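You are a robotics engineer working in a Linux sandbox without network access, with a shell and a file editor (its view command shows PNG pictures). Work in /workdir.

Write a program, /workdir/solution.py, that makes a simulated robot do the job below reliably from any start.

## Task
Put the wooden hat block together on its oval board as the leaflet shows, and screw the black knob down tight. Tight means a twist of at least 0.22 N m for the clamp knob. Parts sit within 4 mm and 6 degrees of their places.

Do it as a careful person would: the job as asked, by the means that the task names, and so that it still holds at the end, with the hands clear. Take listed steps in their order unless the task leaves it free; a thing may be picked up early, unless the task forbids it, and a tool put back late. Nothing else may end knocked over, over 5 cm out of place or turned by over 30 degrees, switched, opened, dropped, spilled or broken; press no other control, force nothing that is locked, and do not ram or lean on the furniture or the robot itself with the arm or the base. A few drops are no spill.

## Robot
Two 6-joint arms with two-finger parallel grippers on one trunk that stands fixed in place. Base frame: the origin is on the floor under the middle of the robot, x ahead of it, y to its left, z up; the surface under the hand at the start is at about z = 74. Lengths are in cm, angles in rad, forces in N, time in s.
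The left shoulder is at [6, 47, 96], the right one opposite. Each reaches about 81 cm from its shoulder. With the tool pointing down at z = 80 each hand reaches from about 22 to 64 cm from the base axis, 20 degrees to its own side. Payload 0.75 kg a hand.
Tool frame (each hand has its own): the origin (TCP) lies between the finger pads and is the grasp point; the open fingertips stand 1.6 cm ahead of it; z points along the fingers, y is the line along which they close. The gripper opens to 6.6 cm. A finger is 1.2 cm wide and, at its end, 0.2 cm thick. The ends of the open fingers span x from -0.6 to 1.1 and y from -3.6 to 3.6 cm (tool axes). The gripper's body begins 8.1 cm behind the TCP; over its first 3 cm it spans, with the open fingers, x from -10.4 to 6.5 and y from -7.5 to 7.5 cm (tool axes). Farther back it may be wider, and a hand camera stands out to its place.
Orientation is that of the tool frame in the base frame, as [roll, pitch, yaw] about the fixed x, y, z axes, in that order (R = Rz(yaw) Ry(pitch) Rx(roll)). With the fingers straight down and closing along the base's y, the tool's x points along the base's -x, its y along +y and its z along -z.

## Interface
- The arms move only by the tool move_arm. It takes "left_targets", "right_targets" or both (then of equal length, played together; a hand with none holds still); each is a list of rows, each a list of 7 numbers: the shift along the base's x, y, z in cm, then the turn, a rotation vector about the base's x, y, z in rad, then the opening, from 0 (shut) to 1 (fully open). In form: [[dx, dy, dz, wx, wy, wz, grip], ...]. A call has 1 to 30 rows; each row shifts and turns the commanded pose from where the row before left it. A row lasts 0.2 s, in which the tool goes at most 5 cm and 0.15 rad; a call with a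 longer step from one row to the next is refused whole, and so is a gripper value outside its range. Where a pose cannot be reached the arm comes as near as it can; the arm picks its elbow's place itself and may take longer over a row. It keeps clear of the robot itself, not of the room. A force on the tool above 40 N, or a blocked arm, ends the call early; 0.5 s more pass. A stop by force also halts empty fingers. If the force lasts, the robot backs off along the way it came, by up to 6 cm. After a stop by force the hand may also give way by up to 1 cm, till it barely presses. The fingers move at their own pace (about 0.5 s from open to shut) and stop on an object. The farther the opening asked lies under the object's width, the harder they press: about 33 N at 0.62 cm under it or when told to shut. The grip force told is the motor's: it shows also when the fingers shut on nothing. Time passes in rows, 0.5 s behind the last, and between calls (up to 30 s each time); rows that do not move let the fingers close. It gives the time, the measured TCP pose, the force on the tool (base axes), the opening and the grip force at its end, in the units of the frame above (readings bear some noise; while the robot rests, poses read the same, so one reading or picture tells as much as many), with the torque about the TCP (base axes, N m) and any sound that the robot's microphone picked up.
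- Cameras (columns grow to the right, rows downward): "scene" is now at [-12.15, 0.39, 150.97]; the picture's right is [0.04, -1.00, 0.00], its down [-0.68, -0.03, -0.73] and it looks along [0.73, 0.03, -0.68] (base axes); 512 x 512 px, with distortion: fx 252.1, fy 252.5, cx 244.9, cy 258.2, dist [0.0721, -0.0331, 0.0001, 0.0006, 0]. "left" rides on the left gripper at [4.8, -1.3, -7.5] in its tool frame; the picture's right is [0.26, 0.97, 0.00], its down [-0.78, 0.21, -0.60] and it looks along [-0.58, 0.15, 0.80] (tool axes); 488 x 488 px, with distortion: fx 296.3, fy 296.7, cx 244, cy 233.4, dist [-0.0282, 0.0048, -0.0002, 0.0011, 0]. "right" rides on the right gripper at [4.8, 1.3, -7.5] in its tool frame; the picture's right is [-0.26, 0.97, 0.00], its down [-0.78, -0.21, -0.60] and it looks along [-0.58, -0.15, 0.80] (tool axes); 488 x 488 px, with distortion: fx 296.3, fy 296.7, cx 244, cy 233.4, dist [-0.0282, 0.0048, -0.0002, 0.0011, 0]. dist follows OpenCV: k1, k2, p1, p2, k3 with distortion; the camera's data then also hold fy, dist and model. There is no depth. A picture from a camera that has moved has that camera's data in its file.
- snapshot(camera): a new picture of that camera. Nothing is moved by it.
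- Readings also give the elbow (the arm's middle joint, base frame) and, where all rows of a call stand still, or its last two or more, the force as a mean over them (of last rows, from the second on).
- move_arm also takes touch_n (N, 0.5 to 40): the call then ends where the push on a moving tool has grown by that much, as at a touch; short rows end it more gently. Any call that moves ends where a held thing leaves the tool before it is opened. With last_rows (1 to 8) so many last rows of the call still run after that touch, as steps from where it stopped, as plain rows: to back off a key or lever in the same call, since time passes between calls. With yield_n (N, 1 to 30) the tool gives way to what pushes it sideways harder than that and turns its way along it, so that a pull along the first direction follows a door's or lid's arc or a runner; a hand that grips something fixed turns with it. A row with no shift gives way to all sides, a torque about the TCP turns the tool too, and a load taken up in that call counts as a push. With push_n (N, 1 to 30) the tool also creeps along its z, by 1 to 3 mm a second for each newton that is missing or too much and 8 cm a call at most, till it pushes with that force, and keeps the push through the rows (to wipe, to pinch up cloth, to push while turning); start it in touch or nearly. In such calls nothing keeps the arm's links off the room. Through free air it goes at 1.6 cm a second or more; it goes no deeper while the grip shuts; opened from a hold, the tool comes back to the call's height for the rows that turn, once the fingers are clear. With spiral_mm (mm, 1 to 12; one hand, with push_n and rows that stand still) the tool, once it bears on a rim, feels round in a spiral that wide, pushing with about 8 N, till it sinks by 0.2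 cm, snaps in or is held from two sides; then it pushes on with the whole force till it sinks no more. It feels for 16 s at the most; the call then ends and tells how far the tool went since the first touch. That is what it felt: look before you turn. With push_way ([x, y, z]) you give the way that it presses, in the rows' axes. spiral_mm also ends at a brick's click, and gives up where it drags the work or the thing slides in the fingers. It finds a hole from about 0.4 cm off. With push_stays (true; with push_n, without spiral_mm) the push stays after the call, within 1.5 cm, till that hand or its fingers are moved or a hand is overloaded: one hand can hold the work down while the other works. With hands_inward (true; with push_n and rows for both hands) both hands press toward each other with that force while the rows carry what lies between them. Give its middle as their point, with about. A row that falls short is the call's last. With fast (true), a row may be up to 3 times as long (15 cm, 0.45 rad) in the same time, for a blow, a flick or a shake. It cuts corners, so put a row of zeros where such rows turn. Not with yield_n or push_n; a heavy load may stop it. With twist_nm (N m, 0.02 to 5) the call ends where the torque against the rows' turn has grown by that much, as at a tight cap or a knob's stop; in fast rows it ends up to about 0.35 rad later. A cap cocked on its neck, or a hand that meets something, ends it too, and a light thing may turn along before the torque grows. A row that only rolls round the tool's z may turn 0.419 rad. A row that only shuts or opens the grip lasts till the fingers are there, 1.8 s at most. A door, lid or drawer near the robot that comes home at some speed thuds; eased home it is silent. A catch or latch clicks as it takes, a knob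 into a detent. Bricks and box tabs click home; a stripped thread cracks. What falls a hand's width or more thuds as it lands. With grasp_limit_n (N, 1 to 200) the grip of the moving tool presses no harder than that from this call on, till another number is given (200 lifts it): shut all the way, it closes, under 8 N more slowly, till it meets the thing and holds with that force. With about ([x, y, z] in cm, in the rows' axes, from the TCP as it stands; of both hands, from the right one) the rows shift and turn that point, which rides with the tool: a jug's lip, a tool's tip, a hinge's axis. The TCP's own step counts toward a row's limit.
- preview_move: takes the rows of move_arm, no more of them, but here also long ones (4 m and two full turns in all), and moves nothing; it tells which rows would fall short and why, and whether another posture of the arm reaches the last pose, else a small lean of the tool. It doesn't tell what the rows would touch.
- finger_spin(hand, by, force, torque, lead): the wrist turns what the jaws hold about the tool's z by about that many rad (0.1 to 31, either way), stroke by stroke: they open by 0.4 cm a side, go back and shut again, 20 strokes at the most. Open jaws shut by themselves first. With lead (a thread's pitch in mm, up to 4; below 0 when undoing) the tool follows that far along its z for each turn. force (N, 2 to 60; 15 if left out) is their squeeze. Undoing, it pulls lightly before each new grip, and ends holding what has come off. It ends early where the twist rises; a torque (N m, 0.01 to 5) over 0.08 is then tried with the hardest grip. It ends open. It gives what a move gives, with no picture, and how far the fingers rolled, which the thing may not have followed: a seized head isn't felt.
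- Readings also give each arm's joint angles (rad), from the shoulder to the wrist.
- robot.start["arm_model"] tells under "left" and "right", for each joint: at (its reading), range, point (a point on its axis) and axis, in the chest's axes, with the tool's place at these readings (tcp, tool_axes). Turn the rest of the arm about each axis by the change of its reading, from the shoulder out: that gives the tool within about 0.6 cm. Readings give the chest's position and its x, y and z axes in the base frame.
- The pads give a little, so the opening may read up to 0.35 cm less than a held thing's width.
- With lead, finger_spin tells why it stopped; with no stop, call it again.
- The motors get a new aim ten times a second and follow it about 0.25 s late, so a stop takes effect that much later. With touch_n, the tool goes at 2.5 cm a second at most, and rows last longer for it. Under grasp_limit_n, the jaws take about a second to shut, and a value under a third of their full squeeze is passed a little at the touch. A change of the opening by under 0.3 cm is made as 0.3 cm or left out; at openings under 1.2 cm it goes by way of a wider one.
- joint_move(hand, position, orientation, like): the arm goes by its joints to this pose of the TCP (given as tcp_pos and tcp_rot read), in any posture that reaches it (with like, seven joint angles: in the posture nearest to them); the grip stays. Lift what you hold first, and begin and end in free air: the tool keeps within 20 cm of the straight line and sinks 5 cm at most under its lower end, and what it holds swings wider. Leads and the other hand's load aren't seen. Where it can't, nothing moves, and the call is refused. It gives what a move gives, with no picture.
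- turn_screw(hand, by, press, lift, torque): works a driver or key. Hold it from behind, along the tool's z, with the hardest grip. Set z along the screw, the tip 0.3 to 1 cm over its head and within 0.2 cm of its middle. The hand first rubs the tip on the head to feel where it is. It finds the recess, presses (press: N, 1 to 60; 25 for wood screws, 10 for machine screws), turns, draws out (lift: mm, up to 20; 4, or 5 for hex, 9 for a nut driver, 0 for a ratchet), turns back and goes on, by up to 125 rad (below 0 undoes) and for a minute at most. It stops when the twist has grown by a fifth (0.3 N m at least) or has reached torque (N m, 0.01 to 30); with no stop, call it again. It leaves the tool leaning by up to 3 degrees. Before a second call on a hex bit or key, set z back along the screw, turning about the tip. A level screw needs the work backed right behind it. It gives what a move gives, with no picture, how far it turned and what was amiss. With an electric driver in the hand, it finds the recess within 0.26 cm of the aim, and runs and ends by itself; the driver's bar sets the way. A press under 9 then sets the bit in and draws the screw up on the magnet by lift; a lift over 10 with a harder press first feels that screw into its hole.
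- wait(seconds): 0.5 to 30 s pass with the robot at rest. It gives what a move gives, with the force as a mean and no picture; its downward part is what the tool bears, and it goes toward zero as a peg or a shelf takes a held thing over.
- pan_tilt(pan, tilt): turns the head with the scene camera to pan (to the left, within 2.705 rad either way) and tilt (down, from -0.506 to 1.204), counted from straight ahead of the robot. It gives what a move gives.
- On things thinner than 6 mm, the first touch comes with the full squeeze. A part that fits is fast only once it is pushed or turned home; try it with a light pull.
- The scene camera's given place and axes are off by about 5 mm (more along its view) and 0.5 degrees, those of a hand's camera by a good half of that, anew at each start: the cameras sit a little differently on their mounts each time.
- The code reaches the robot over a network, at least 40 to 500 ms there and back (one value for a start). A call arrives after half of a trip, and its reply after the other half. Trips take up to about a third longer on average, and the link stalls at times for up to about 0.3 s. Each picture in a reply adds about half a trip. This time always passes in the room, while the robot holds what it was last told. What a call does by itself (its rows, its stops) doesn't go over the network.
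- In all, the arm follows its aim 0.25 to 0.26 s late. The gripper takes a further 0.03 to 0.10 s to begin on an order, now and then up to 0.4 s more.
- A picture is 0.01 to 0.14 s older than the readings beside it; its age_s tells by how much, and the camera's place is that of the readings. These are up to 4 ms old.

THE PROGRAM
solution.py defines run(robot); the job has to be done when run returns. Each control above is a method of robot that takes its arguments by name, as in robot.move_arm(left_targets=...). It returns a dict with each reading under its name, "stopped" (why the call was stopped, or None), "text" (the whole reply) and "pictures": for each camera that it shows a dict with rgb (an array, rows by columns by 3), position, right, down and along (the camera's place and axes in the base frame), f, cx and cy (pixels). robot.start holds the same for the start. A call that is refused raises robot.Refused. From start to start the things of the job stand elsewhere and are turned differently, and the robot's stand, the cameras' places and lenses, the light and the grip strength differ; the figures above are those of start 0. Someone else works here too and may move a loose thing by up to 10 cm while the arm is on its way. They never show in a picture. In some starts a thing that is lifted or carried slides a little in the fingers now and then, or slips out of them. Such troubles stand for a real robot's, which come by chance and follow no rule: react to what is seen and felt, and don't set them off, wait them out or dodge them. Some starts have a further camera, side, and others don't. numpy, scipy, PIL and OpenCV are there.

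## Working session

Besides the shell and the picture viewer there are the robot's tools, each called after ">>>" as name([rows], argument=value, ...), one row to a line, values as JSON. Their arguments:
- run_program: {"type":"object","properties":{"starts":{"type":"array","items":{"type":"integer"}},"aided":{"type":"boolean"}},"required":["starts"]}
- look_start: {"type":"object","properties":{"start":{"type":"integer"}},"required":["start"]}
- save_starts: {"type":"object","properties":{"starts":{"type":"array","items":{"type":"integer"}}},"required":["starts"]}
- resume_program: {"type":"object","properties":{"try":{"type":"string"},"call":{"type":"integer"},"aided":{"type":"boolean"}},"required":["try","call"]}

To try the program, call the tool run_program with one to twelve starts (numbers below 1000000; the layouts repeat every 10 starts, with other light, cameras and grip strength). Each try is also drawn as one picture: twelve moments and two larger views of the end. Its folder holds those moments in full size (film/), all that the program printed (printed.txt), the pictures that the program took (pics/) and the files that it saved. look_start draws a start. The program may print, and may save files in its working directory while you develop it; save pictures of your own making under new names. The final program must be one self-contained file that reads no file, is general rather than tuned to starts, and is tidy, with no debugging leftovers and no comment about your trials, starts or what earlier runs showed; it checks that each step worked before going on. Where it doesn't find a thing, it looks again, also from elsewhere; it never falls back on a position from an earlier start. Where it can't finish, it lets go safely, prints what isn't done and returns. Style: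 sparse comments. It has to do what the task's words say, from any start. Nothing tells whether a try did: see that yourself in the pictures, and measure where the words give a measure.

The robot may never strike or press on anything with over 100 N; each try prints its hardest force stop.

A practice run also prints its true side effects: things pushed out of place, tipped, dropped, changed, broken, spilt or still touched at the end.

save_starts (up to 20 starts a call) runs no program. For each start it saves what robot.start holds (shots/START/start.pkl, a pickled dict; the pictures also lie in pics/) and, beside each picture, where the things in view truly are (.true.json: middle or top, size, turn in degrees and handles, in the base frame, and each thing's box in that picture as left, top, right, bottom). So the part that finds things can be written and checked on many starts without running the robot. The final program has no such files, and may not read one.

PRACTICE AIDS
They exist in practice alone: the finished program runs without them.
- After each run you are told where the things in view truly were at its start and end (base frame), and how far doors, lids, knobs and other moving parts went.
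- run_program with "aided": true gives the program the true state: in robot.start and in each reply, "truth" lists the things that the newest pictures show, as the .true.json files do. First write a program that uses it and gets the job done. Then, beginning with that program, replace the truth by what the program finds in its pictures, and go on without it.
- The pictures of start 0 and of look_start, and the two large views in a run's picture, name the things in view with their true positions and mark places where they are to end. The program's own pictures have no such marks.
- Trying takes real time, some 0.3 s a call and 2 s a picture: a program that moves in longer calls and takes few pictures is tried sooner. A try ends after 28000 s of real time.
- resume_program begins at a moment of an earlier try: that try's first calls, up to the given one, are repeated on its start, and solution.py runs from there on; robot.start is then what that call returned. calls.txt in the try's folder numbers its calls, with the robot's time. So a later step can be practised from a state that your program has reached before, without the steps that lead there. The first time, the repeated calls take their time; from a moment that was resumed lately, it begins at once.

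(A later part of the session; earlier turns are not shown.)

>>> run_program(starts=[49,32,52,15], aided=true)

```text
start 49: the program ran to its end; ended at 1495 s after 749 calls; force stops 0; side effects: none; picture: runs/066_start49/film.png
truly, at the start (base frame, cm): block board middle [50.5, 15.0, 80.8], turned -90.0 degrees; long brim piece middle [44.9, 60.0, 75.1], turned 167.0 degrees; long brim piece middle [35.6, -21.0, 75.1], turned -97.0 degrees; short brim piece middle [43.8, 40.6, 75.1], turned 178.0 degrees; short brim piece middle [49.5, -28.7, 75.1], turned 167.0 degrees; crown side piece middle [63.6, 49.2, 78.6], turned -105.0 degrees; crown side piece middle [68.2, -27.1, 78.6], turned -160.0 degrees; crown end piece middle [69.7, 32.1, 78.2], turned 10.0 degrees; crown end piece middle [65.4, -5.4, 78.2], turned -59.0 degrees; centre block middle [49.4, -9.3, 78.2], turned 81.0 degrees; dark crease bar middle [53.6, 42.8, 75.0], turned -88.0 degrees; clamp knob middle [32.5, 33.4, 75.0], turned 170.0 degrees
truly, at the end (base frame, cm): block board middle [50.5, 15.0, 80.8], turned -90.0 degrees; long brim piece middle [41.7, 15.0, 76.9], turned -90.0 degrees; long brim piece middle [59.2, 14.9, 76.9], turned 91.0 degrees; short brim piece middle [50.6, 25.7, 76.9], turned 90.0 degrees; short brim piece middle [50.5, 4.3, 76.9], turned -90.0 degrees; crown side piece middle [55.7, 15.0, 80.4], turned 91.0 degrees; crown side piece middle [45.3, 15.0, 80.4], turned -90.0 degrees; crown end piece middle [50.5, 21.4, 80.0], turned 91.0 degrees; crown end piece middle [50.5, 8.4, 80.0], turned -89.0 degrees; dark crease bar middle [50.5, 15.0, 85.2], turned -89.0 degrees; clamp knob middle [50.5, 15.0, 87.2], turned -94.0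 degrees
301 SPREAD 1.4000000000000001
The hat block is together, and the knob resisted 0.56 N m.
749 END t 1494 real 1946 cpu 96

start 32: the program ran to its end; ended at 1787 s after 947 calls; force stops 0; side effects: none; picture: runs/066_start32/film.png
truly, at the start (base frame, cm): block board middle [42.1, 6.5, 80.8], turned -177.0 degrees; long brim piece middle [30.0, 37.1, 75.1], turned -87.0 degrees; long brim piece middle [30.7, -24.6, 75.1], turned -87.0 degrees; short brim piece middle [41.6, 31.3, 75.1], turned 173.0 degrees; short brim piece middle [41.8, -21.8, 75.1], turned 176.0 degrees; crown side piece middle [57.0, 46.8, 78.6], turned 2.0 degrees; crown side piece middle [51.7, -27.1, 78.6], turned 94.0 degrees; crown end piece middle [54.1, 27.5, 78.2], turned -19.0 degrees; crown end piece middle [70.7, -25.9, 78.2], turned 12.0 degrees; centre block middle [45.2, -44.8, 78.2], turned -38.0 degrees; dark crease bar middle [54.3, 36.6, 75.0], turned 5.0 degrees; clamp knob middle [35.4, 53.5, 75.0], turned 75.0 degrees
truly, at the end (base frame, cm): block board middle [42.1, 6.5, 80.8], turned -177.0 degrees; long brim piece middle [41.5, 15.3, 76.9], turned -177.0 degrees; long brim piece middle [42.6, -2.2, 76.9], turned 3.0 degrees; short brim piece middle [52.8, 7.1, 76.9], turned 3.0 degrees; short brim piece middle [31.4, 5.9, 76.9], turned -177.0 degrees; crown side piece middle [41.7, 11.8, 80.4], turned -177.0 degrees; crown side piece middle [42.3, 1.4, 80.4], turned 1.0 degrees; crown end piece middle [35.5, 6.3, 80.0], turned -176.0 degrees; crown end piece middle [48.8, 6.8, 80.0], turned 3.0 degrees; dark crease bar middle [42.0, 6.5, 85.2], turned 2.0 degrees; clamp knob middle [42.1, 6.5, 87.2], turned -118.0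 degrees
Taking it up afresh: the short brim piece does not go in.
Taking it up afresh: the right arm does not reach.
Taking it up afresh: the crown end piece sits oddly in the fingers.
The hat block is together, and the knob resisted 0.36 N m.
947 END t 1787 real 2291 cpu 111

start 52: the program ran to its end; ended at 1530 s after 713 calls; force stops 0; side effects: none; picture: runs/066_start52/film.png
truly, at the start (base frame, cm): block board middle [42.1, 6.5, 80.8], turned -177.0 degrees; long brim piece middle [30.0, 37.1, 75.1], turned -87.0 degrees; long brim piece middle [30.7, -24.6, 75.1], turned -87.0 degrees; short brim piece middle [41.6, 31.3, 75.1], turned 173.0 degrees; short brim piece middle [41.8, -21.8, 75.1], turned 176.0 degrees; crown side piece middle [57.0, 46.8, 78.6], turned 2.0 degrees; crown side piece middle [51.7, -27.1, 78.6], turned 94.0 degrees; crown end piece middle [54.1, 27.5, 78.2], turned -19.0 degrees; crown end piece middle [70.7, -25.9, 78.2], turned 12.0 degrees; centre block middle [45.2, -44.8, 78.2], turned -38.0 degrees; dark crease bar middle [54.3, 36.6, 75.0], turned 5.0 degrees; clamp knob middle [35.4, 53.5, 75.0], turned 75.0 degrees
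truly, at the end (base frame, cm): block board middle [42.1, 6.5, 80.8], turned -177.0 degrees; long brim piece middle [41.6, 15.3, 76.9], turned -177.0 degrees; long brim piece middle [42.6, -2.3, 76.9], turned 3.0 degrees; short brim piece middle [52.8, 7.1, 76.9], turned 3.0 degrees; short brim piece middle [31.4, 5.9, 76.9], turned -177.0 degrees; crown side piece middle [42.0, 11.7, 80.4], turned -178.0 degrees; crown side piece middle [42.2, 1.2, 80.4], turned 2.0 degrees; crown end piece middle [48.7, 6.6, 80.0], turned 2.0 degrees; crown end piece middle [35.5, 6.5, 80.0], turned -179.0 degrees; centre block middle [42.1, 6.6, 80.0], turned -178.0 degrees; dark crease bar middle [42.2, 6.4, 85.2], turned 2.0 degrees; clamp knob middle [42.1, 6.5, 87.2], turned -121.0 degrees
Taking it up afresh: the short brim piece left the fingers.
158 HUNT short 1
Taking it up afresh: the right arm does not reach.
Not done: a crown end piece is not in its place.
713 END t 1530 real 1951 cpu 88

start 15: the program ran to its end; ended at 316 s after 137 calls; force stops 0; side effects: none; picture: runs/066_start15/film.png
truly, at the start (base frame, cm): block board middle [49.6, 6.3, 80.8], turned -88.0 degrees; long brim piece middle [33.6, 38.5, 75.1], turned 93.0 degrees; long brim piece middle [34.6, -29.3, 75.1], turned 89.0 degrees; short brim piece middle [43.5, 34.0, 75.1], turned 2.0 degrees; short brim piece middle [45.1, -24.7, 75.1], turned -179.0 degrees; crown side piece middle [64.7, 53.0, 78.6], turned 73.0 degrees; crown side piece middle [59.7, -19.2, 78.6], turned 37.0 degrees; crown end piece middle [66.0, 33.8, 78.2], turned -110.0 degrees; crown end piece middle [69.2, 6.1, 78.2], turned 29.0 degrees; centre block middle [60.8, -36.3, 78.2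], turned 25.0 degrees; dark crease bar middle [55.9, 34.3, 75.0], turned -68.0 degrees; clamp knob middle [47.8, 51.1, 75.0], turned 83.0 degrees
truly, at the end (base frame, cm): block board middle [45.0, 9.1, 80.8], turned -82.0 degrees; long brim piece middle [53.7, 10.4, 76.9], turned 99.0 degrees; long brim piece middle [36.4, 7.8, 76.9], turned -81.0 degrees; short brim piece middle [43.5, 34.0, 75.1], turned 2.0 degrees; short brim piece middle [45.1, -24.7, 75.1], turned -179.0 degrees; crown side piece middle [64.7, 53.0, 78.6], turned 73.0 degrees; crown side piece middle [59.7, -19.2, 78.6], turned 37.0 degrees; crown end piece middle [66.0, 33.8, 78.2], turned -110.0 degrees; crown end piece middle [69.2, 6.1, 78.2], turned 29.0 degrees; centre block middle [60.8, -36.3, 78.2], turned 25.0 degrees; dark crease bar middle [55.9, 34.3, 75.0], turned -68.0 degrees; clamp knob middle [47.8, 51.1, 75.0], turned 83.0 degrees
29 SLIDE [-6.  2.  0.] (49.7 6.1 74.2 92)
37 SLID (45.1 9.3 74.2 92)
68 SLIDE [-1.5 -1.5  0. ] (45.2 9.0 74.2 98)
77 SLID (45.1 8.9 74.2 98)
Not done: a short brim piece is not in its place; a short brim piece is not in its place; a crown side piece is not in its place; a crown side piece is not in its place; a crown end piece is not in its place; a crown end piece is not in its place; a centre block is not in its place; a crease bar is not in its place; a clamp knob is not in its place; the knob is not known to be tight.
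137 END t 315 real 351 cpu 30
```

```bash
cd /workdir/runs; grep -n -A14 " SLIDE" 066_start15/log.txt | cut -c1-190; echo; grep -n "AUDIT\|TROUBLE\|PICK\|GAUGE\|SPREAD\|PUSH" 066_start52/log.txt | tail -32 | cut -c1-420; cat /tmp/m3.txt /tmp/m4.txt | grep -c OK; cat /tmp/m3.txt /tmp/m4.txt | grep "FAIL\|'!" | cut -c1-400
```

```text
24:  29   74.3 SLIDE [-6.  2.  0.] (49.7 6.1 74.2 92)
25-  31   79.9   observe left  board:0.98/142 
26-  32   83.5   settle 1 (-0.06 -0.01 -0.24 | 0.1 0.1 -0.1) lag [  0. -15. -12.   0.   4.   0.]
27-  33   87.2   glide (0.10 0.06 -0.02 | 0.1 0.2 -0.2) F [1.8, -1.1, 3.1]
28-  34   88.7   grip 0.00 -> 0.77 29.0
29-  35   92.4   glide (1.38 1.22 -0.27 | 0.2 -0.2 2.0) F [13.0, -6.3, -5.6]
30-  36   93.9   grip 3.60 -> 3.58 0.8
31-  37   96.4   rise (-0.08 0.23 -0.32 | 0.4 0.7 -0.2) lag [  0. -15. -12.   0.   4.   0.]
32-  37   96.4 SLID (45.1 9.3 74.2 92)
33-  37   96.4 NO CHECKPOINT Can't get local object '_main.<locals>.<lambda>'
34-  37   96.4 CHECKPOINT () real 104
35-  39  100.6   observe scene board:0.97/211 
36-  39  100.6 survey leaflet(83.6 9.0 74.0 -92) board(45.1 8.9 74.2 98) long1(34.6 -29.6 74.0 89) long2(33.8 38.5 74.0 93) short1(43.8 34.0 74.0 2) short2(45.3 -25.0 74.0 180) side1(60.0 -1
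37-  41  105.2   observe left  board:0.98/167 
38-  41  105.2   observe left  board:0.98/166 
--
74:  68  163.4 SLIDE [-1.5 -1.5  0. ] (45.2 9.0 74.2 98)
75-  71  173.0   observe left  board:0.97/119 long2:0.99/68 
76-  72  176.6   settle 1 (0.04 -0.03 0.30 | 0.1 -0.2 0.3) lag [  1. -14. -19.  -0.  10.  -7.]
77-  73  180.3   glide (0.16 -0.02 0.22 | -0.0 -0.3 0.2) F [0.0, -1.3, 2.6]
78-  74  181.7   grip 0.00 -> 0.77 29.4
79-  75  183.8   glide (1.59 1.57 0.16 | 0.6 -0.5 1.9) F [-3.2, 8.9, 3.6]
80-  76  186.2   grip 3.60 -> 3.57 0.1
81-  77  188.7   rise (-0.02 0.09 -0.27 | 0.6 0.6 0.1) lag [  1. -14. -19.  -0.  10.  -7.]
82-  77  188.7 SLID (45.1 8.9 74.2 98)
83-  77  188.7 NO CHECKPOINT Can't get local object '_main.<locals>.<lambda>'
84-  77  188.7 CHECKPOINT () real 197
85-  80  197.6   observe scene board:0.97/166 long2:0.99/112 
86-  80  197.6 survey leaflet(83.6 9.0 74.0 -92) board(45.2 9.0 74.2 99) long1(34.6 -29.6 74.0 89) short1(43.7 34.1 74.0 2) short2(45.4 -25.0 74.0 180) side1(60.0 -19.5 74.0 37) end1(66.5 33
87-  82  202.1   observe left  board:0.97/117 long2:1.00/132 
88-  82  202.1   observe left  board:0.98/117 long2:1.00/132 

47:  51  121.5 GAUGE long 2 True (0.07 -0.04 0.00 | -0.0 -0.0 -0.1) T(0.04 -0.14 0.00 | tilt 0 yaw 0) board:0.99/107 long2:1.00/209
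54:  59  144.7 PICK long 1 0  0.07 right at [ 0.  -1.5  1. ] lean 5 (30.9 -24.5 74.0 -86) 
115: 114  257.9 GAUGE long 1 True (-0.04 -0.01 0.00 | 0.0 0.0 -0.0) T(0.04 -0.04 0.00 | tilt 0 yaw 0) board:0.99/108 long1:0.96/190
122: 122  282.1 PICK short 2 0  0.47 left at [1.  0.  1.1] lean 15 (41.3 31.6 74.0 174) 
144: 142  322.7 GAUGE short 2 True (0.05 0.03 0.01 | 0.0 0.0 0.1) T(0.06 0.04 0.00 | tilt 0 yaw 0) board:1.00/69 long2:0.98/66 long1:0.97/31 short2:1.00/223
151: 149  341.8 PICK short 1 1  0.40 right at [1.  0.8 1. ] lean 0 (41.9 -21.8 74.0 176) 
159: 155  355.5 TROUBLE ('the short brim piece left the fingers',) ['_main', 'work', 'advance', 'step', 'insert', 'travel', 'play'] [('short 1', '(36.4 -4.0 80.0 -179)', 0.0)]
171: 164  377.8 AUDIT () set() long2(0.08 -0.06 -0.00 | 0.0 0.0 0.2) long1(-0.05 -0.01 0.01 | 0.0 0.0 -0.2) short2(0.06 0.02 0.02 | 0.0 -0.0 0.1)
178: 171  392.9 PICK short 1 1  0.73 right at [1. 0. 1.] lean 0 (37.9 -10.7 76.4 170) 
211: 198  446.7 TROUBLE ('the right arm does not reach',) ['advance', 'step', 'insert', 'enter', 'line_up', 'settle', 'check_reach'] [('short 1', '(31.2 6.3 79.8 -177)', 4.65)]
224: 210  475.2 AUDIT () set() long2(0.08 -0.07 -0.01 | 0.0 0.0 0.1) long1(-0.04 0.01 0.01 | 0.0 0.0 -0.3) short2(0.07 0.03 0.02 | 0.0 -0.0 0.1)
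231: 217  490.5 PICK short 1 1  0.16 right at [1. 0. 1.] lean 5 (32.0 -13.2 74.0 -150) 
257: 239  533.5 GAUGE short 1 True (-0.03 -0.03 0.00 | 0.0 -0.0 0.0) T(-0.04 -0.06 0.00 | tilt 0 yaw 0) board:1.00/55 long1:1.00/22 short1:0.98/176
264: 246  550.2 PICK side 1 1  4.03 left at [2.  0.2 6.1] lean 10 (56.6 47.0 74.0 2) 
292: 276  616.3 GAUGE side 1 True (-0.11 -0.17 -0.01 | 0.0 -0.0 -1.4) T(-0.17 -0.05 0.00 | tilt 0 yaw -1) board:0.95/56 long2:0.99/57 long1:0.96/57 short2:1.00/21 short1:1.00/69 side1:0.98/142
299: 284  638.1 PICK side 2 0  2.18 right at [-1.   0.1  6.1] lean 30 (51.8 -27.0 74.0 94) 
328: 314  700.8 GAUGE side 2 True (-0.19 -0.14 -0.01 | 0.0 -0.0 -1.1) T(-0.18 -0.15 0.00 | tilt 0 yaw -1) board:0.94/55 long1:0.82/111 short2:1.00/28 short1:0.93/89 side1:0.96/77 side2:0.99/184
335: 324  742.9 PICK end 2 1  9.67 right at [-0.3  0.   7.3] lean -35 (70.9 -25.8 74.0 12) stop (52.4 -10.4 74.0 90)
354: 350  799.1 PICK end 2 1  2.19 right at [-0.   0.   6.3] lean 20 (52.7 -10.1 74.0 89) 
381: 377  855.2 GAUGE end 2 True (0.07 -0.32 0.00 | 0.0 -0.0 -2.3) T(0.06 -0.35 0.00 | tilt 0 yaw -2) board:0.98/9 long2:0.99/17 long1:1.00/53 short1:1.00/102 side1:0.99/72 side2:0.98/56 end2:0.98/96
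388: 384  871.5 PICK end 1 0  1.62 left at [-0.   0.   6.3] lean 15 (53.8 27.7 74.0 -19) 
413: 404  908.2 GAUGE end 1 True (0.03 -0.21 0.00 | 0.0 0.0 -1.7) T(0.07 -0.25 0.00 | tilt 0 yaw -1) board:0.97/47 long2:1.00/62 long1:0.90/10 short2:1.00/94 side1:0.98/66 side2:1.00/111 end2:0.95/33 end1:1.00/115
420: 411  923.1 PICK centre 1 0  7.17 right at [0.  0.  7.2] lean 45 (45.5 -44.9 74.0 143) 
461: 455 1013.3 GAUGE centre 1 True (-0.10 0.07 -0.01 | -0.0 -0.0 -1.5) T(0.01 0.10 0.00 | tilt 0 yaw -1) board:0.83/15 long2:1.00/38 long1:1.00/30 short2:1.00/50 short1:1.00/99 side1:1.00/77 side2:0.99/69 end2:0.94/52 end1:0.80/56 centre1:0.99/105
468: 463 1034.6 PICK bar 1 0  0.00 left at [0.  0.  1.2] lean 0 (54.0 36.9 74.0 5) 
490: 479 1061.5 GAUGE bar 1 True (0.06 -0.07 0.03 | -0.0 0.0 -1.7) T(0.09 -0.11 0.00 | tilt 0 yaw -1) board:0.90/13 long2:1.00/50 long1:1.00/24 short2:1.00/24 side1:0.93/79 side2:1.00/55 end1:0.81/29 bar1:0.96/168
498: 486 1080.3 AUDIT () {'end 2'} long2(0.08 -0.06 -0.02 | 0.0 -0.0 0.1) long1(-0.06 -0.07 -0.02 | 0.0 0.0 0.3) short2(0.07 0.03 -0.00 | 0.0 0.0 0.2) short1(0.08 -0.01 0.02 | 0.0 -0.0 -0.0) side1(-0.14 -0.19 0.03 | -0.1 0.1 -1.5) side2(-0.21 -0.17 0.03 | -0.0 -0.0 -1.2) end2(0.11 -0.36 0.00 | 0.0 -0.1 -1.7) end1(0.12 -0.22 0.00 | 0.0 0.0 -2.2) centre1(-0.10 0.08 -0.01 | -0.0 -0.0 -1.6) bar1(0.06 -0.07 0.04 | 0.0 0.0
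505: 493 1095.5 PICK knob 1 6  0.06 left at [0. 0. 1.] lean 5 (34.8 53.5 74.0 1) 
530: 517 1156.3 GAUGE knob 1 True (0.02 -0.01 0.82 | -0.0 0.0 0.9) T(0.00 0.00 0.70 | tilt 0 yaw 76) knob1:0.92/103
623: 708 1513.8 GAUGE end 2 True (0.09 -0.36 0.00 | 0.0 -0.0 -2.0) T(0.06 -0.35 0.00 | tilt 0 yaw -2) board:0.97/61 long2:1.00/52 long1:0.97/45 short2:1.00/4 short1:0.98/70 side1:0.94/54 side2:1.00/54 end2:0.98/21 end1:0.86/7 bar1:0.86/80 knob1:0.89/59
627: 711 1523.9 GAUGE end 2 True (0.01 -0.36 0.00 | -0.0 -0.0 -1.1) T(0.06 -0.35 0.00 | tilt 0 yaw -2) board:1.00/36 long2:1.00/33 long1:0.95/55 short1:0.97/68 side1:0.98/34 side2:0.72/81 end2:0.80/27 bar1:0.88/52 knob1:0.87/56
628: 711 1523.9 AUDIT () {'end 2'} long2(0.06 -0.07 -0.02 | 0.0 0.0 0.1) long1(-0.05 -0.07 -0.02 | 0.1 0.0 0.1) short2(0.07 0.02 -0.00 | 0.0 0.0 0.1) short1(0.05 -0.03 0.01 | 0.0 -0.0 0.0) side1(-0.14 -0.19 0.05 | -0.1 -0.0 -1.6) side2(-0.23 -0.17 0.03 | -0.0 0.0 -1.3) end2(0.01 -0.36 0.00 | -0.0 -0.0 -1.1) end1(0.05 -0.22 0.02 | 0.0 -0.0 -2.2) centre1(-0.12 0.09 -0.01 | 0.0 -0.0 -1.9) bar1(0.09 -0.07 0.08 | -0.1 0.0
107
63 board (49 4)>(56 4 -105) robot 254s cpu 12s FAIL ['SLIDE [-6. -2.]', "!the long brim piece is out of reach ['work', 'advance', 'step', 'dislodge']"]
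77 board (48 -3)>(40 -6 -160) robot 536s cpu 29s FAIL ["!the crease bar is out of reach ['work', 'advance', 'step', 'dislodge']"]
```

```bash
cd /workdir/runs; sed -n '362,381p;396,413p' 066_start52/log.txt | grep -v observe | cut -c1-200; echo; sed -n '195,211p' 066_start52/log.txt | grep -v observe| cut -c1-200; echo; grep -h "GAUGE \(end\|side\)" 036_*/log.txt 066_*/log.txt 06[23]_*/log.txt | sed 's/.*GAUGE \([a-z]*\) .*T(\([-0-9. ]*\)|.*yaw \([-0-9]*\)).*/\1 \2 \3/' | awk 'NF==5{d=sqrt($2*$2+$3*$3); if($4<0.2 && $4>-0.2) print $1,int(d*20)/20}' | sort | uniq -c
```

```text
 364  833.8   settle 3 (0.12 -0.06 -0.03 | -0.1 0.0 -0.2) lag [  0. -27.  -3.  -1.  -3.  -1.]
 365  833.8   held end 2 w 5.05 in hand (-0.01 0.03 0.01 | -0.3 -0.0 0.0) slack (-0.00 0.00 0.02 | 0.0 0.1 -0.0) 4 miss (-0.33 -0.17 10.27 | 0.3 0.1 -1.6)
 366  837.8   settle 1 (0.03 -0.04 -0.14 | -0.5 -0.2 -0.1) lag [  0. -27.  -3.  -1.  -3.  -1.]
 367  837.8   held end 2 w 5.05 in hand (0.00 0.01 0.00 | -0.1 0.0 0.0) slack (0.00 -0.00 0.02 | 0.0 0.1 -0.0) 4 miss (-0.26 -0.17 10.17 | 0.5 0.2 -1.4)
 368  840.9   glide (-0.03 0.05 0.14 | -0.2 -0.2 0.0) F [1.7, 1.5, 2.7]
 369  840.9   held end 2 w 5.05 in hand (0.00 0.00 0.00 | -0.1 -0.0 0.1) slack (0.02 0.01 0.01 | 0.0 0.2 -0.0) 4 miss (-0.18 -0.32 8.14 | 0.3 -0.0 -1.4)
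 370  844.8   glide (-0.04 0.03 0.13 | -0.2 -0.2 -0.1) F [0.4, 1.4, 2.7]
 371  846.7   glide (0.01 0.05 0.06 | -0.2 -0.5 0.0) F [1.4, 1.1, 1.9]
 372  848.7   glide (0.06 0.08 0.11 | 0.1 -0.3 -0.1) F [0.5, 1.7, 2.3]
 373  850.9   glide (0.11 0.06 -0.24 | 0.2 -0.3 -0.0) F [7.7, 11.7, -1.7]
 374  850.9   held end 2 w 5.05 in hand (-0.02 0.01 -0.01 | 0.0 -0.1 -0.1) slack (0.04 -0.01 -0.01 | 0.1 0.1 -0.0) 4 miss (0.18 -0.28 0.15 | 0.0 0.3 -1.3)
 375  853.1   grip 6.05 -> 6.05 0.0
 376  855.2   rise (-0.13 -0.18 -0.43 | -0.6 0.2 0.2) lag [  0. -27.  -3.  -1.  -3.  -1.]
 377  855.2 GAUGE end 2 True (0.07 -0.32 0.00 | 0.0 -0.0 -2.3) T(0.06 -0.35 0.00 | tilt 0 yaw -2) board:0.98/9 long2:0.99/17 long1:1.00/53 short1:1.00/102 side1:0.99/72 side2:0.98/56 end2:0.98/96
 392  886.6   held end 1 w 5.08 in hand (-0.03 -0.02 -0.01 | 0.1 -0.2 0.2) slack (-0.00 -0.03 -0.02 | 0.2 0.1 0.0) 6 miss (-0.37 -0.21 11.09 | 0.6 -0.1 -1.9)
 393  892.0   settle 1 (-0.05 -0.04 0.07 | -0.4 -0.5 -0.1) lag [ -5. -28.  -4.   5.   5.  -5.]
 394  892.0   held end 1 w 5.08 in hand (0.00 -0.01 0.00 | 0.1 0.0 -0.0) slack (0.01 0.01 -0.06 | 0.1 0.1 0.0) 7 miss (-0.13 -0.22 10.33 | -0.5 -0.4 -1.3)
 395  895.2   glide (-0.01 0.05 0.06 | -0.3 -0.4 -0.1) F [1.1, -0.3, 1.8]
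 396  895.2   held end 1 w 5.08 in hand (-0.01 0.00 -0.00 | -0.0 -0.1 -0.0) slack (0.01 0.02 -0.03 | -0.0 0.1 0.0) 6 miss (-0.12 -0.13 8.07 | -0.2 -0.3 -1.3)
 397  897.7   glide (-0.14 0.10 0.10 | -0.3 -0.4 -0.2) F [1.3, 0.0, 1.3]
 398  899.7   glide (0.03 0.06 0.07 | -0.3 -0.3 -0.3) F [0.5, -0.4, 1.8]
 399  901.7   glide (0.11 0.02 0.16 | -0.2 -0.2 0.2) F [0.9, 0.1, 2.6]
 400  903.9   glide (-0.21 0.12 -0.10 | 0.3 0.2 0.1) F [-6.7, 4.2, 0.5]
 401  903.9   held end 1 w 5.08 in hand (-0.01 0.00 0.01 | -0.0 -0.0 0.0) slack (-0.00 0.00 -0.05 | 0.0 -0.0 0.0) 6 miss (0.14 -0.02 0.15 | 0.3 0.2 -1.3)
 402  906.0   grip 6.60 -> 6.58 0.0
 403  908.2   rise (-0.10 0.19 -0.39 | 0.3 0.3 0.3) lag [ -5. -28.  -4.   5.   5.  -5.]
 404  908.2 GAUGE end 1 True (0.03 -0.21 0.00 | 0.0 0.0 -1.7) T(0.07 -0.25 0.00 | tilt 0 yaw -1) board:0.97/47 long2:1.00/62 long1:0.90/10 short2:1.00/94 side1:0.98/66 side2:1.00/111 end2:0.95/33 end1

 187  429.4   held short 1 w 4.65 in hand (0.00 0.00 -0.00 | -0.1 -0.0 -0.0) slack (0.00 -0.00 0.00 | 0.0 -0.0 -0.0) 0 miss (0.07 -0.13 3.38 | -0.1 -0.1 0.1)
 188  432.7   glide (0.10 0.25 0.91 | 0.7 -0.3 -0.5) F [1.8, 1.5, 13.8]
 189  432.7   held short 1 w 4.65 in hand (0.07 0.00 -0.01 | -0.1 2.8 -0.2) slack (-0.00 -0.01 0.01 | -0.0 -0.0 -0.0) 0 miss (-0.02 -0.42 1.94 | -3.4 0.3 -0.3)
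 190  435.3   rise (-0.11 -0.18 -0.49 | -0.5 0.2 0.1) lag [ -2. -16. -23.   1.   9.  -2.]
 191  435.3   held short 1 w 4.65 in hand (0.00 0.00 -0.00 | -0.0 0.2 -0.0) slack (-0.00 -0.01 0.01 | -0.0 -0.0 -0.0) 0 miss (0.13 -0.34 3.30 | -3.0 0.0 -0.2)
 192  439.2   settle 1 (0.02 -0.04 -0.12 | 0.0 -0.1 -0.2) lag [ -2. -16. -23.   1.   9.  -2.]
 193  439.2   held short 1 w 4.65 in hand (0.00 -0.00 -0.00 | 0.0 0.0 -0.0) slack (-0.00 -0.00 0.00 | -0.0 -0.0 -0.0) 0 miss (0.12 -0.16 3.19 | 0.0 -0.0 -0.2)
 194  442.7   glide (0.07 0.09 0.88 | 0.6 -0.3 -0.4) F [1.1, 5.2, 13.6]
 195  442.7   held short 1 w 4.65 in hand (0.05 0.01 -0.04 | -0.3 2.7 -0.1) slack (-0.01 -0.01 0.02 | -0.0 -0.0 -0.0) 0 miss (0.06 -0.35 1.91 | -3.1 0.6 -0.2)
 197  446.7   rise (-0.10 -0.01 0.26 | 0.0 0.1 -0.2) lag [ -1. -21. -35.   0.  12.  -4.]
 198  446.7   held short 1 w 4.65 in hand (0.01 0.00 -0.00 | -0.1 0.2 0.0) slack (-0.01 -0.01 0.01 | -0.0 -0.0 -0.0) 0 miss (0.22 -0.31 3.98 | -3.2 0.6 -0.3)
 198  446.7 TROUBLE ('the right arm does not reach',) ['advance', 'step', 'insert', 'enter', 'line_up', 'settle', 'check_reach'] [('short 1', '(31.2 6.3 79.8 -177)', 4.65)]

      1 end 0
      4 end 0.05
      7 end 0.1
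     11 end 0.15
      2 end 0.2
      1 end 0.25
      3 end 0.3
      3 end 0.35
      3 end 0.4
      3 end 0.7
      3 end 0.95
      7 side 0.05
      9 side 0.1
      8 side 0.15
      5 side 0.2
      1 side 0.3
      4 side 2.8
```

```bash
cd /workdir/runs; grep -n "TROUBLE\|PICK" 066_start32/log.txt | cut -c1-230 | head -30; n=$(grep -n "does not go in" 066_start32/log.txt | head -1 | cut -d: -f1); sed -n "$((n-75)),${n}p" 066_start32/log.txt | grep "held\|glide" | cut -c1-170
```

```text
25:  37   88.6 PICK long 1 1  1.00 left at [ 0.  -1.5  1. ] lean 10 (29.9 37.2 74.0 -87) 
57:  66  146.5 PICK long 2 0  0.07 right at [ 0.  -1.5  1. ] lean 5 (30.9 -24.5 74.0 -87) 
92: 100  219.6 PICK short 2 0  0.46 left at [1.  0.  1.1] lean 15 (41.5 31.5 74.0 173) 
151: 151  312.5 PICK short 1 1  0.38 right at [1.  0.8 1. ] lean 0 (41.9 -21.8 74.0 176) 
250: 239  480.7 TROUBLE ('the short brim piece does not go in',) ['<module>', 'run', '_main', 'work', 'advance', 'step', 'insert'] [('short 1', '(30.7 5.8 78.8 -177)', 4.57)]
270: 259  524.5 PICK short 1 1  1.42 left at [ 0.9 -1.6  1.1] lean -15 (31.7 -13.3 74.0 -150) 
299: 285  569.7 PICK side 1 1  4.02 left at [2.  0.2 6.1] lean 10 (56.9 47.0 74.0 2) 
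329: 318  638.8 PICK side 2 0  2.18 right at [-1.   0.1  6.1] lean 30 (52.0 -27.2 74.0 94) 
368: 363  731.8 PICK end 2 1  9.65 right at [-0.3  0.   7.3] lean -35 (71.0 -25.7 74.0 12) stop (61.2 -22.3 74.0 60)
386: 389  778.3 PICK end 2 1  2.39 right at [-0.   0.   6.3] lean 15 (61.1 -22.2 74.0 60) 
425: 430  860.0 TROUBLE ('the right arm does not reach',) ['advance', 'step', 'insert', 'enter', 'line_up', 'settle', 'check_reach'] [('end 2', '(35.9 6.5 86.0 -176)', 5.07)]
445: 456  924.7 PICK end 2 0  2.06 left at [-0.   0.   6.3] lean 20 (31.7 -10.3 74.0 60) 
452: 472  950.9 TROUBLE ('the crown end piece sits oddly in the fingers',) ['run', '_main', 'work', 'advance', 'step', 'insert', 'watch'] [('end 2', '(49.2 7.4 87.5 4)', 4.96)]
471: 490  990.8 PICK end 1 1  1.80 left at [-0.   0.   6.3] lean 15 (54.0 27.6 74.0 -19) 
505: 520 1044.1 PICK end 2 0  2.12 left at [-0.   0.   6.3] lean 20 (58.0 19.2 74.0 29) 
552: 565 1134.2 PICK centre 1 0  7.24 right at [0.  0.  7.2] lean 45 (45.7 -44.9 74.0 143) 
604: 615 1226.4 PICK bar 1 0  0.00 left at [0.  0.  1.2] lean 0 (54.1 36.7 74.0 5) 
640: 645 1282.9 PICK knob 1 6  0.06 left at [0. 0. 1.] lean 5 (34.9 53.5 74.0 2) 
 179  371.1   held short 1 w 4.61 in hand (-0.00 -0.00 0.00 | -0.0 -0.0 -0.0) slack (0.03 0.01 0.00 | -0.0 -0.0 0.0) 1 miss (0.28 -0.37 3.30 | -0.0 0.1 0.2)
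 182  377.8   held short 1 w 4.61 in hand (-0.00 0.00 -0.00 | 0.0 -0.0 -0.0) slack (0.02 0.01 -0.02 | -0.0 0.0 0.0) 1 miss (0.31 -0.26 3.33 | -0.3 -0.1 -0.2)
 186  387.4   held short 1 w 4.59 in hand (-0.06 0.00 0.46 | -0.5 2.9 0.2) slack (0.02 0.01 -0.02 | -0.0 0.0 0.0) 1 miss (0.37 -0.32 3.13 | 2.3 -0.2 -0.6)
 187  391.1   glide (0.05 0.48 0.89 | 0.4 -0.2 0.2) F [4.7, 10.8, 3.5]
 188  391.1   held short 1 w 4.57 in hand (-0.10 -0.01 -0.06 | 0.3 -3.1 -0.0) slack (0.02 0.01 -0.02 | -0.1 0.0 0.0) 1 miss (0.22 -0.80 1.93 | -3.5 0.1 0.1)
 190  392.9   held short 1 w 4.57 in hand (-0.00 -0.00 0.00 | 0.2 -0.1 -0.0) slack (0.01 0.01 -0.02 | -0.0 0.0 0.0) 1 miss (0.35 -0.62 2.99 | -2.8 -0.4 0.3)
 192  396.2   held short 1 w 4.57 in hand (0.00 -0.00 -0.00 | 0.1 0.0 0.0) slack (0.03 0.00 -0.01 | -0.0 0.0 -0.0) 1 miss (0.20 -0.06 3.08 | 0.2 -0.1 -0.1)
 196  406.2   held short 1 w 4.57 in hand (0.00 0.00 0.00 | -0.0 0.0 -0.0) slack (0.01 -0.00 -0.01 | 0.0 0.0 -0.0) 1 miss (0.14 -0.36 3.56 | -0.5 0.2 -0.2)
 199  412.7   held short 1 w 4.57 in hand (0.00 0.00 -0.00 | -0.0 0.0 0.0) slack (0.00 0.00 -0.01 | 0.0 0.0 -0.0) 1 miss (0.26 -0.05 3.23 | 0.1 -0.2 0.2)
 200  415.5   glide (-0.06 0.04 0.68 | 0.3 -0.0 0.1) F [1.4, 3.6, 10.4]
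 201  415.5   held short 1 w 4.57 in hand (0.00 -0.00 0.00 | 0.0 0.1 -0.0) slack (0.01 -0.00 -0.02 | -0.0 0.0 -0.0) 1 miss (0.27 -0.11 1.65 | -0.2 0.0 0.1)
 203  417.4   held short 1 w 4.57 in hand (-0.01 0.00 -0.01 | -0.1 -0.2 0.0) slack (0.01 0.00 -0.01 | -0.0 0.0 0.0) 0 miss (0.58 -0.01 3.21 | 0.3 -0.7 0.1)
 205  420.7   held short 1 w 4.57 in hand (-0.00 -0.00 0.00 | 0.0 -0.0 -0.0) slack (0.01 0.01 -0.00 | 0.0 0.0 0.0) 1 miss (0.32 -0.02 3.30 | -0.1 0.0 0.1)
 207  424.1   held short 1 w 4.57 in hand (0.00 0.00 -0.00 | -0.0 0.0 0.0) slack (0.01 0.00 -0.01 | 0.0 0.0 -0.0) 1 miss (0.30 -0.02 3.51 | -0.1 0.1 0.0)
 209  427.4   held short 1 w 4.57 in hand (-0.00 -0.00 -0.00 | 0.0 -0.0 0.0) slack (0.01 -0.00 -0.02 | 0.0 0.1 -0.0) 1 miss (0.34 0.06 3.41 | -0.1 -0.1 0.1)
 210  430.1   glide (-0.01 0.06 0.63 | 0.3 -0.0 -0.1) F [2.5, 4.9, 10.6]
 211  430.1   held short 1 w 4.57 in hand (0.00 -0.01 -0.01 | 0.1 0.1 0.0) slack (0.01 -0.01 -0.03 | 0.0 0.1 -0.0) 1 miss (0.30 -0.04 1.64 | -0.3 0.2 -0.1)
 213  432.1   held short 1 w 4.57 in hand (-0.01 0.00 -0.01 | 0.0 -0.3 0.1) slack (0.01 0.01 -0.01 | 0.0 0.0 0.0) 0 miss (0.77 0.16 3.05 | 0.2 -0.4 -0.2)
 216  438.5   held short 1 w 4.57 in hand (-0.00 -0.00 0.00 | 0.0 -0.0 -0.0) slack (0.01 0.00 -0.01 | 0.0 0.0 0.0) 1 miss (0.16 -0.05 3.13 | 0.3 -0.2 0.0)
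 219  445.0   held short 1 w 4.57 in hand (-0.00 0.00 0.00 | -0.0 0.0 -0.0) slack (0.01 0.00 -0.02 | 0.0 0.1 -0.0) 1 miss (0.14 -0.13 3.23 | 0.0 0.0 -0.1)
 223  454.9   held short 1 w 4.57 in hand (-0.00 0.00 0.00 | -0.0 0.0 0.0) slack (0.01 -0.00 -0.02 | 0.0 0.1 -0.0) 1 miss (-0.04 -0.18 3.76 | -0.5 0.3 -0.2)
 224  457.6   glide (-0.08 0.19 0.64 | 0.4 -0.2 -0.4) F [-1.8, -4.3, 11.8]
 225  457.6   held short 1 w 4.57 in hand (0.00 -0.00 -0.00 | 0.0 0.1 -0.0) slack (0.01 -0.01 -0.03 | -0.0 0.1 -0.0) 1 miss (0.18 -0.27 1.64 | -0.2 0.1 -0.3)
 227  459.5   held short 1 w 4.57 in hand (-0.00 0.00 -0.01 | -0.1 -0.1 0.0) slack (0.00 0.00 -0.02 | -0.0 0.1 0.0) 0 miss (0.58 -0.26 3.16 | 0.4 -0.4 -0.2)
 229  462.9   held short 1 w 4.57 in hand (-0.00 -0.00 0.00 | 0.0 -0.0 -0.0) slack (0.01 0.01 -0.03 | 0.0 0.0 0.0) 1 miss (0.39 -0.14 3.29 | -0.0 -0.0 0.0)
 231  466.2   held short 1 w 4.57 in hand (0.00 0.00 -0.00 | -0.0 0.0 0.0) slack (0.01 0.01 -0.02 | 0.0 0.0 0.0) 1 miss (0.43 -0.07 3.15 | -0.1 -0.2 0.1)
 235  476.0   held short 1 w 4.57 in hand (0.00 0.00 0.00 | -0.0 0.0 -0.0) slack (0.00 0.01 -0.02 | 0.0 0.0 0.0) 1 miss (0.45 -0.15 3.36 | -0.1 -0.3 -0.4)
 236  478.8   glide (-0.05 0.06 0.63 | 0.1 -0.1 -0.1) F [3.5, 6.9, 11.5]
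 237  478.8   held short 1 w 4.57 in hand (-0.00 -0.01 -0.01 | 0.2 -0.2 -0.0) slack (0.00 0.00 -0.02 | -0.0 0.0 0.0) 1 miss (0.38 -0.14 1.64 | -0.2 0.2 -0.1)
 239  480.7   held short 1 w 4.57 in hand (-0.01 0.00 -0.01 | -0.0 -0.2 0.0) slack (-0.00 0.00 -0.02 | 0.0 0.0 0.0) 0 miss (0.80 0.09 3.04 | 0.5 -0.5 -0.2)
```

```bash
cd /workdir; cp dev/final_064.py solution.py; wc -l solution.py dev/src/*.py; ls dev | head -80; ls | tail -20
```

```text
  2300 solution.py
   339 dev/src/1_base.py
   431 dev/src/2_vision.py
   392 dev/src/3_motion.py
  1196 dev/src/4_job.py
   140 dev/src/dbg.py
  4798 total
ba.py
build.py
cal_f.py
cal_p.py
cal_p2.py
cal_p3.py
core.py
dtools.py
ed.py
err.pkl
err.py
err2.py
err2lib.py
explore_lib.py
final_060.py
final_064.py
fric.py
g.json
g3.json
heldstat.py
jerr.py
judge.py
kin0.py
logv.py
mock.py
mockb.py
moves.py
multi.py
offl.py
old
plansim.py
poses2.pkl
pr.sh
res.py
shapes.py
sheet.py
smoke.py
smoke2.py
spoteval.py
src
src_060
src_064
surv.py
tools.py
vis.py
x_drop.py
dev
pics
runs
shots
solution.py
start0
```

```bash
cd /workdir/dev; diff -u src_064/4_job.py src/4_job.py; diff -u src_064/3_motion.py src/3_motion.py; diff -u src_064/2_vision.py src/2_vision.py; diff -u src_064/1_base.py src/1_base.py
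```

```text
--- src_064/4_job.py	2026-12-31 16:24:24.698199646 +0000
+++ src/4_job.py	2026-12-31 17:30:03.704010743 +0000
@@ -507,7 +507,7 @@
 
     def __init__(self, robot):
         super().__init__(robot)
-        self.shunted = collections.Counter()
+        self.shunted, self.balked = collections.Counter(), {}
 
     def takes(self, name, terrain, pose=None):
         """The cost, for either hand, of each grasp of a part where it stands, or at another pose."""
@@ -518,12 +518,13 @@
         return costs + 4 * (kind_of(name) in HEAVY) * stretch ** 2
 
     def gives(self, kind, k, terrain):
-        """The cost, for either hand, of each grasp of a part at its seat."""
+        """The cost, for either hand, of each grasp of a part at its seat; it is more for the hand that failed last."""
         G, widths, own, square = GRASPS[kind]
         costs = np.full((2, len(G)), np.inf)
         for cost, hand in zip(costs, HANDS):
             cost[square] = own[square] + rate(self.belief, terrain, hand, self.seat_pose(kind, k) @ G[square],
                                               widths[square] + 0.7, ENTRY[kind] + 3, LET_GO[kind])
+            cost += 3 * (self.balked.get(kind) == hand)
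         return costs
 
     def by_stop(self, name, k, takes, gives, terrain, margin=2.5, held=None, attitude=np.eye(3)):
@@ -547,7 +548,8 @@
     def plan(self, name, k, aside=False):
         """The cheapest way to bring a part to a seat, or only aside to a roomy place."""
         terrain = self.terrain(name)
-        takes, gives = self.takes(name, terrain), self.gives(kind_of(name), k, terrain)
+        takes = self.takes(name, terrain)
+        gives = self.gives(kind_of(name), k, self.terrain(*self.loose()) if aside else terrain)
         if aside:
             return self.by_stop(name, k, shortlist(takes), shortlist(gives), self.terrain(built=True), 4)
         side, i = np.unravel_index(np.argmin(takes + gives), takes.shape)
@@ -609,9 +611,25 @@
         pose = self.belief.pose(name) if pose is None else pose
         return np.isfinite(self.takes(name, terrain, pose)).any() or bool(self.flick(kind_of(name), pose, terrain))
 
-    def can_move(self, name):
-        seat = self.free_seats(kind_of(name))[0]
-        return self.shunted[name] < 3 and np.isfinite(self.plan(name, seat, aside=True).cost)
+    def clearing(self, names):
+        """The first of these parts that can be put aside, in the form of a choice."""
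+        for name in names:
+            k = self.free_seats(kind_of(name))[0]
+            if self.shunted[name] < 3 and np.isfinite(self.plan(name, k, aside=True).cost):
+                return name, k, True
+
+    def crowding(self, name, k):
+        """As few other loose parts as have to go before a hand can bring a part to its seat."""
+        def served(gone):
+            return np.isfinite(self.gives(kind_of(name), k, self.terrain(name, *gone))).any()
+
+        others = set(self.loose()) - {name}
+        if not served(others):
+            return []
+        for other in sorted(others):
+            if served(others - {other}):
+                others.remove(other)
+        return sorted(others)
 
     def choose(self, kind):
         """The part to go on with, its seat (none if it can't be taken), and whether it only has to go aside."""
@@ -620,27 +638,43 @@
         first = sorted(self.dropped.intersection(names))[:1] or names
         if kind in ("side", "end"):
             later, order = self.terrain(*loose, built=True), list(SEATS).index
-            for name in loose:
-                hemmed = order(kind_of(name)) > order(kind) and np.isinf(self.takes(name, later)).all()
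-                if hemmed and self.can_move(name):
-                    return name, 0, True
+            hemmed = self.clearing(name for name in loose
+                                   if order(kind_of(name)) > order(kind) and np.isinf(self.takes(name, later)).all())
+            if hemmed:
+                return hemmed
         costs = {(name, k): self.plan(name, k).cost for name in names for k in self.free_seats(kind)}
 
         def with_partner(pair):
             others = [min(cost, 50) for (name, k), cost in costs.items() if name != pair[0] and k != pair[1]]
             return costs[pair] + 1.001 * min(others, default=0)
 
-        best = min((pair for pair in costs if pair[0] in first), key=with_partner)
-        if np.isfinite(costs[best]):
-            return *best, False
-        name = best[0]
+        name, k = min((pair for pair in costs if pair[0] in first), key=with_partner)
+        if np.isfinite(costs[name, k]):
+            return name, k, False
+        choice = self.clearing(self.crowding(name, k))
         for test in (self.workable, self.drag):
-            if test(name, self.terrain(name)):
+            if choice or test(name, self.terrain(name)):
                 break
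-            for other in loose:
-                if other != name and test(name, self.terrain(name, other)) and self.can_move(other):
-                    return other, 0, True
-        return name, None, False
+            choice = self.clearing(other for other in loose if other != name and test(name, self.terrain(name, other)))
+        return choice or (name, None, False)
+
+    def board_shift(self):
+        """A clear way over the table that brings the board within good reach, if it is not."""
+        def worst_seat(shift):
+            seats = [(shifted(self.seat_pose(kind, k), shift), GRASPS[kind]) for kind in BRIMS for k in (0, 1)]
+            return max(np.min([own + rate(self.belief, bare, hand, seat @ G, 0, 5) for hand in HANDS])
+                       for seat, (G, _, own, _) in seats)
+
+        bare, pose = Terrain([]), self.belief.pose("board")
+        now = worst_seat(0 * UP)
+        if now > 2 and self.shunted["board"] < 3:
+            self.shunted["board"] += 1
+            terrain, shifts = self.terrain("board", *self.seated), level(disc(np.zeros(2), 12, 2), 0)
+            for share in (0.5, 1):
+                shifts = shifts[self.roomy("board", shifted(pose, share * shifts), terrain, 0.5, 0)]
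+            costs = [worst_seat(shift) + 0.2 * norm(shift) for shift in shifts]
+            if min(costs, default=now) < now - 0.2:
+                return shifts[np.argmin(costs)]
 
 
 # ---------------------------------------------------------------- handling the parts
@@ -832,15 +866,21 @@
             raise Trouble("the board is not where it was")
         if norm(self.miss(name, k)[:3] - (ENTRY[kind] + 2.0) * UP) > 1.5:
             arm.travel(self.aim_for(arm, k, ENTRY[kind] + 2.0, 0))
-        away = 0
+        away, drift = 0, np.zeros(2)
         for x, y, cant in ATTEMPTS.get(kind, ATTEMPTS[None]):
-            aside = np.array([0.12 * x, 0.12 * y * (away or 1), 0, 0, 0, 0])
+            spot = 0.12 * np.array([x, y * (away or 1)])
+            aside = np.r_[spot - drift, 0, 0, 0, 0]
             if self.enter(arm, k, aside, cant) and (name == KNOB or self.lower(arm, k, aside)):
                 break
-            away = away or np.sign(self.miss(name, k)[3])
-            arm.rise(max(1.0, ENTRY[kind] + 1.5 - self.miss(name, k)[2]), 0.8)
+            miss = self.miss(name, k)
+            away = away or np.sign(miss[3])
+            if kind in ("centre", "bar") and miss[2] > ENTRY[kind] - 0.6:
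+                # Where it has come down on the rod tells how the arm drifts on the way.
+                drift += 0.7 * np.clip(miss[:2] - spot, -0.3, 0.3)
+            arm.rise(max(1.0, ENTRY[kind] + 1.5 - miss[2]), 0.8)
             self.watch(arm)
         else:
+            self.balked[kind] = arm.hand
             raise Trouble(f"the {title(name)} does not go in")
         self.seated[name] = k
         self.let_go(arm, self.seat_pose(kind, k) @ nudge(np.eye(4), self.miss(name, k) * FLAT), SEATED, "board")
@@ -884,6 +924,21 @@
             self.belief.put(name, self.seat_pose("end", self.seated[name]), SEATED, "board")
         self.audit(*ends)
 
+    def slide_board(self, shift):
+        """Takes the board low on its rod and slides it over the table."""
+        R, pose = pointings(np.radians(np.arange(-60, 61, 10))), self.belief.pose("board")
+        arm, T = self.reach_in(frame(R, apply(pose, 6 * UP) - R @ PINCH), 3.6, 9)
+        arm.check_reach(shifted(T, shift))
+        arm.glide(T, 0.7)
+        arm.grip(0)
+        if arm.width > 0.3:
+            before = arm.pose()
+            arm.glide(shifted(T, shift), 0.5)
+            self.belief.put("board", shifted(pose, (arm.pose() - before)[:3, 3] * (1, 1, 0)), RESTING)
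+        arm.grip(3.6)
+        arm.rise(9)
+        self.checked = False
+
     def audit(self, *suspects):
         """Checks the parts on the board, from a second side before one counts as out of place, and mends faults."""
         doubtful, missing = set(self.seated), None
@@ -941,6 +996,9 @@
         """Moves one part: to its seat if possible, else to a better place on the table."""
         if all(kind_of(name) != kind for name in self.loose()):
             return self.hunt(next(name for name in self.lost() if kind_of(name) == kind))
+        shift = self.board_shift() if kind in BRIMS else None
+        if shift is not None:
+            return self.slide_board(shift)
         name, k, aside = self.choose(kind)
         if k is None:
             return self.dislodge(name)
```

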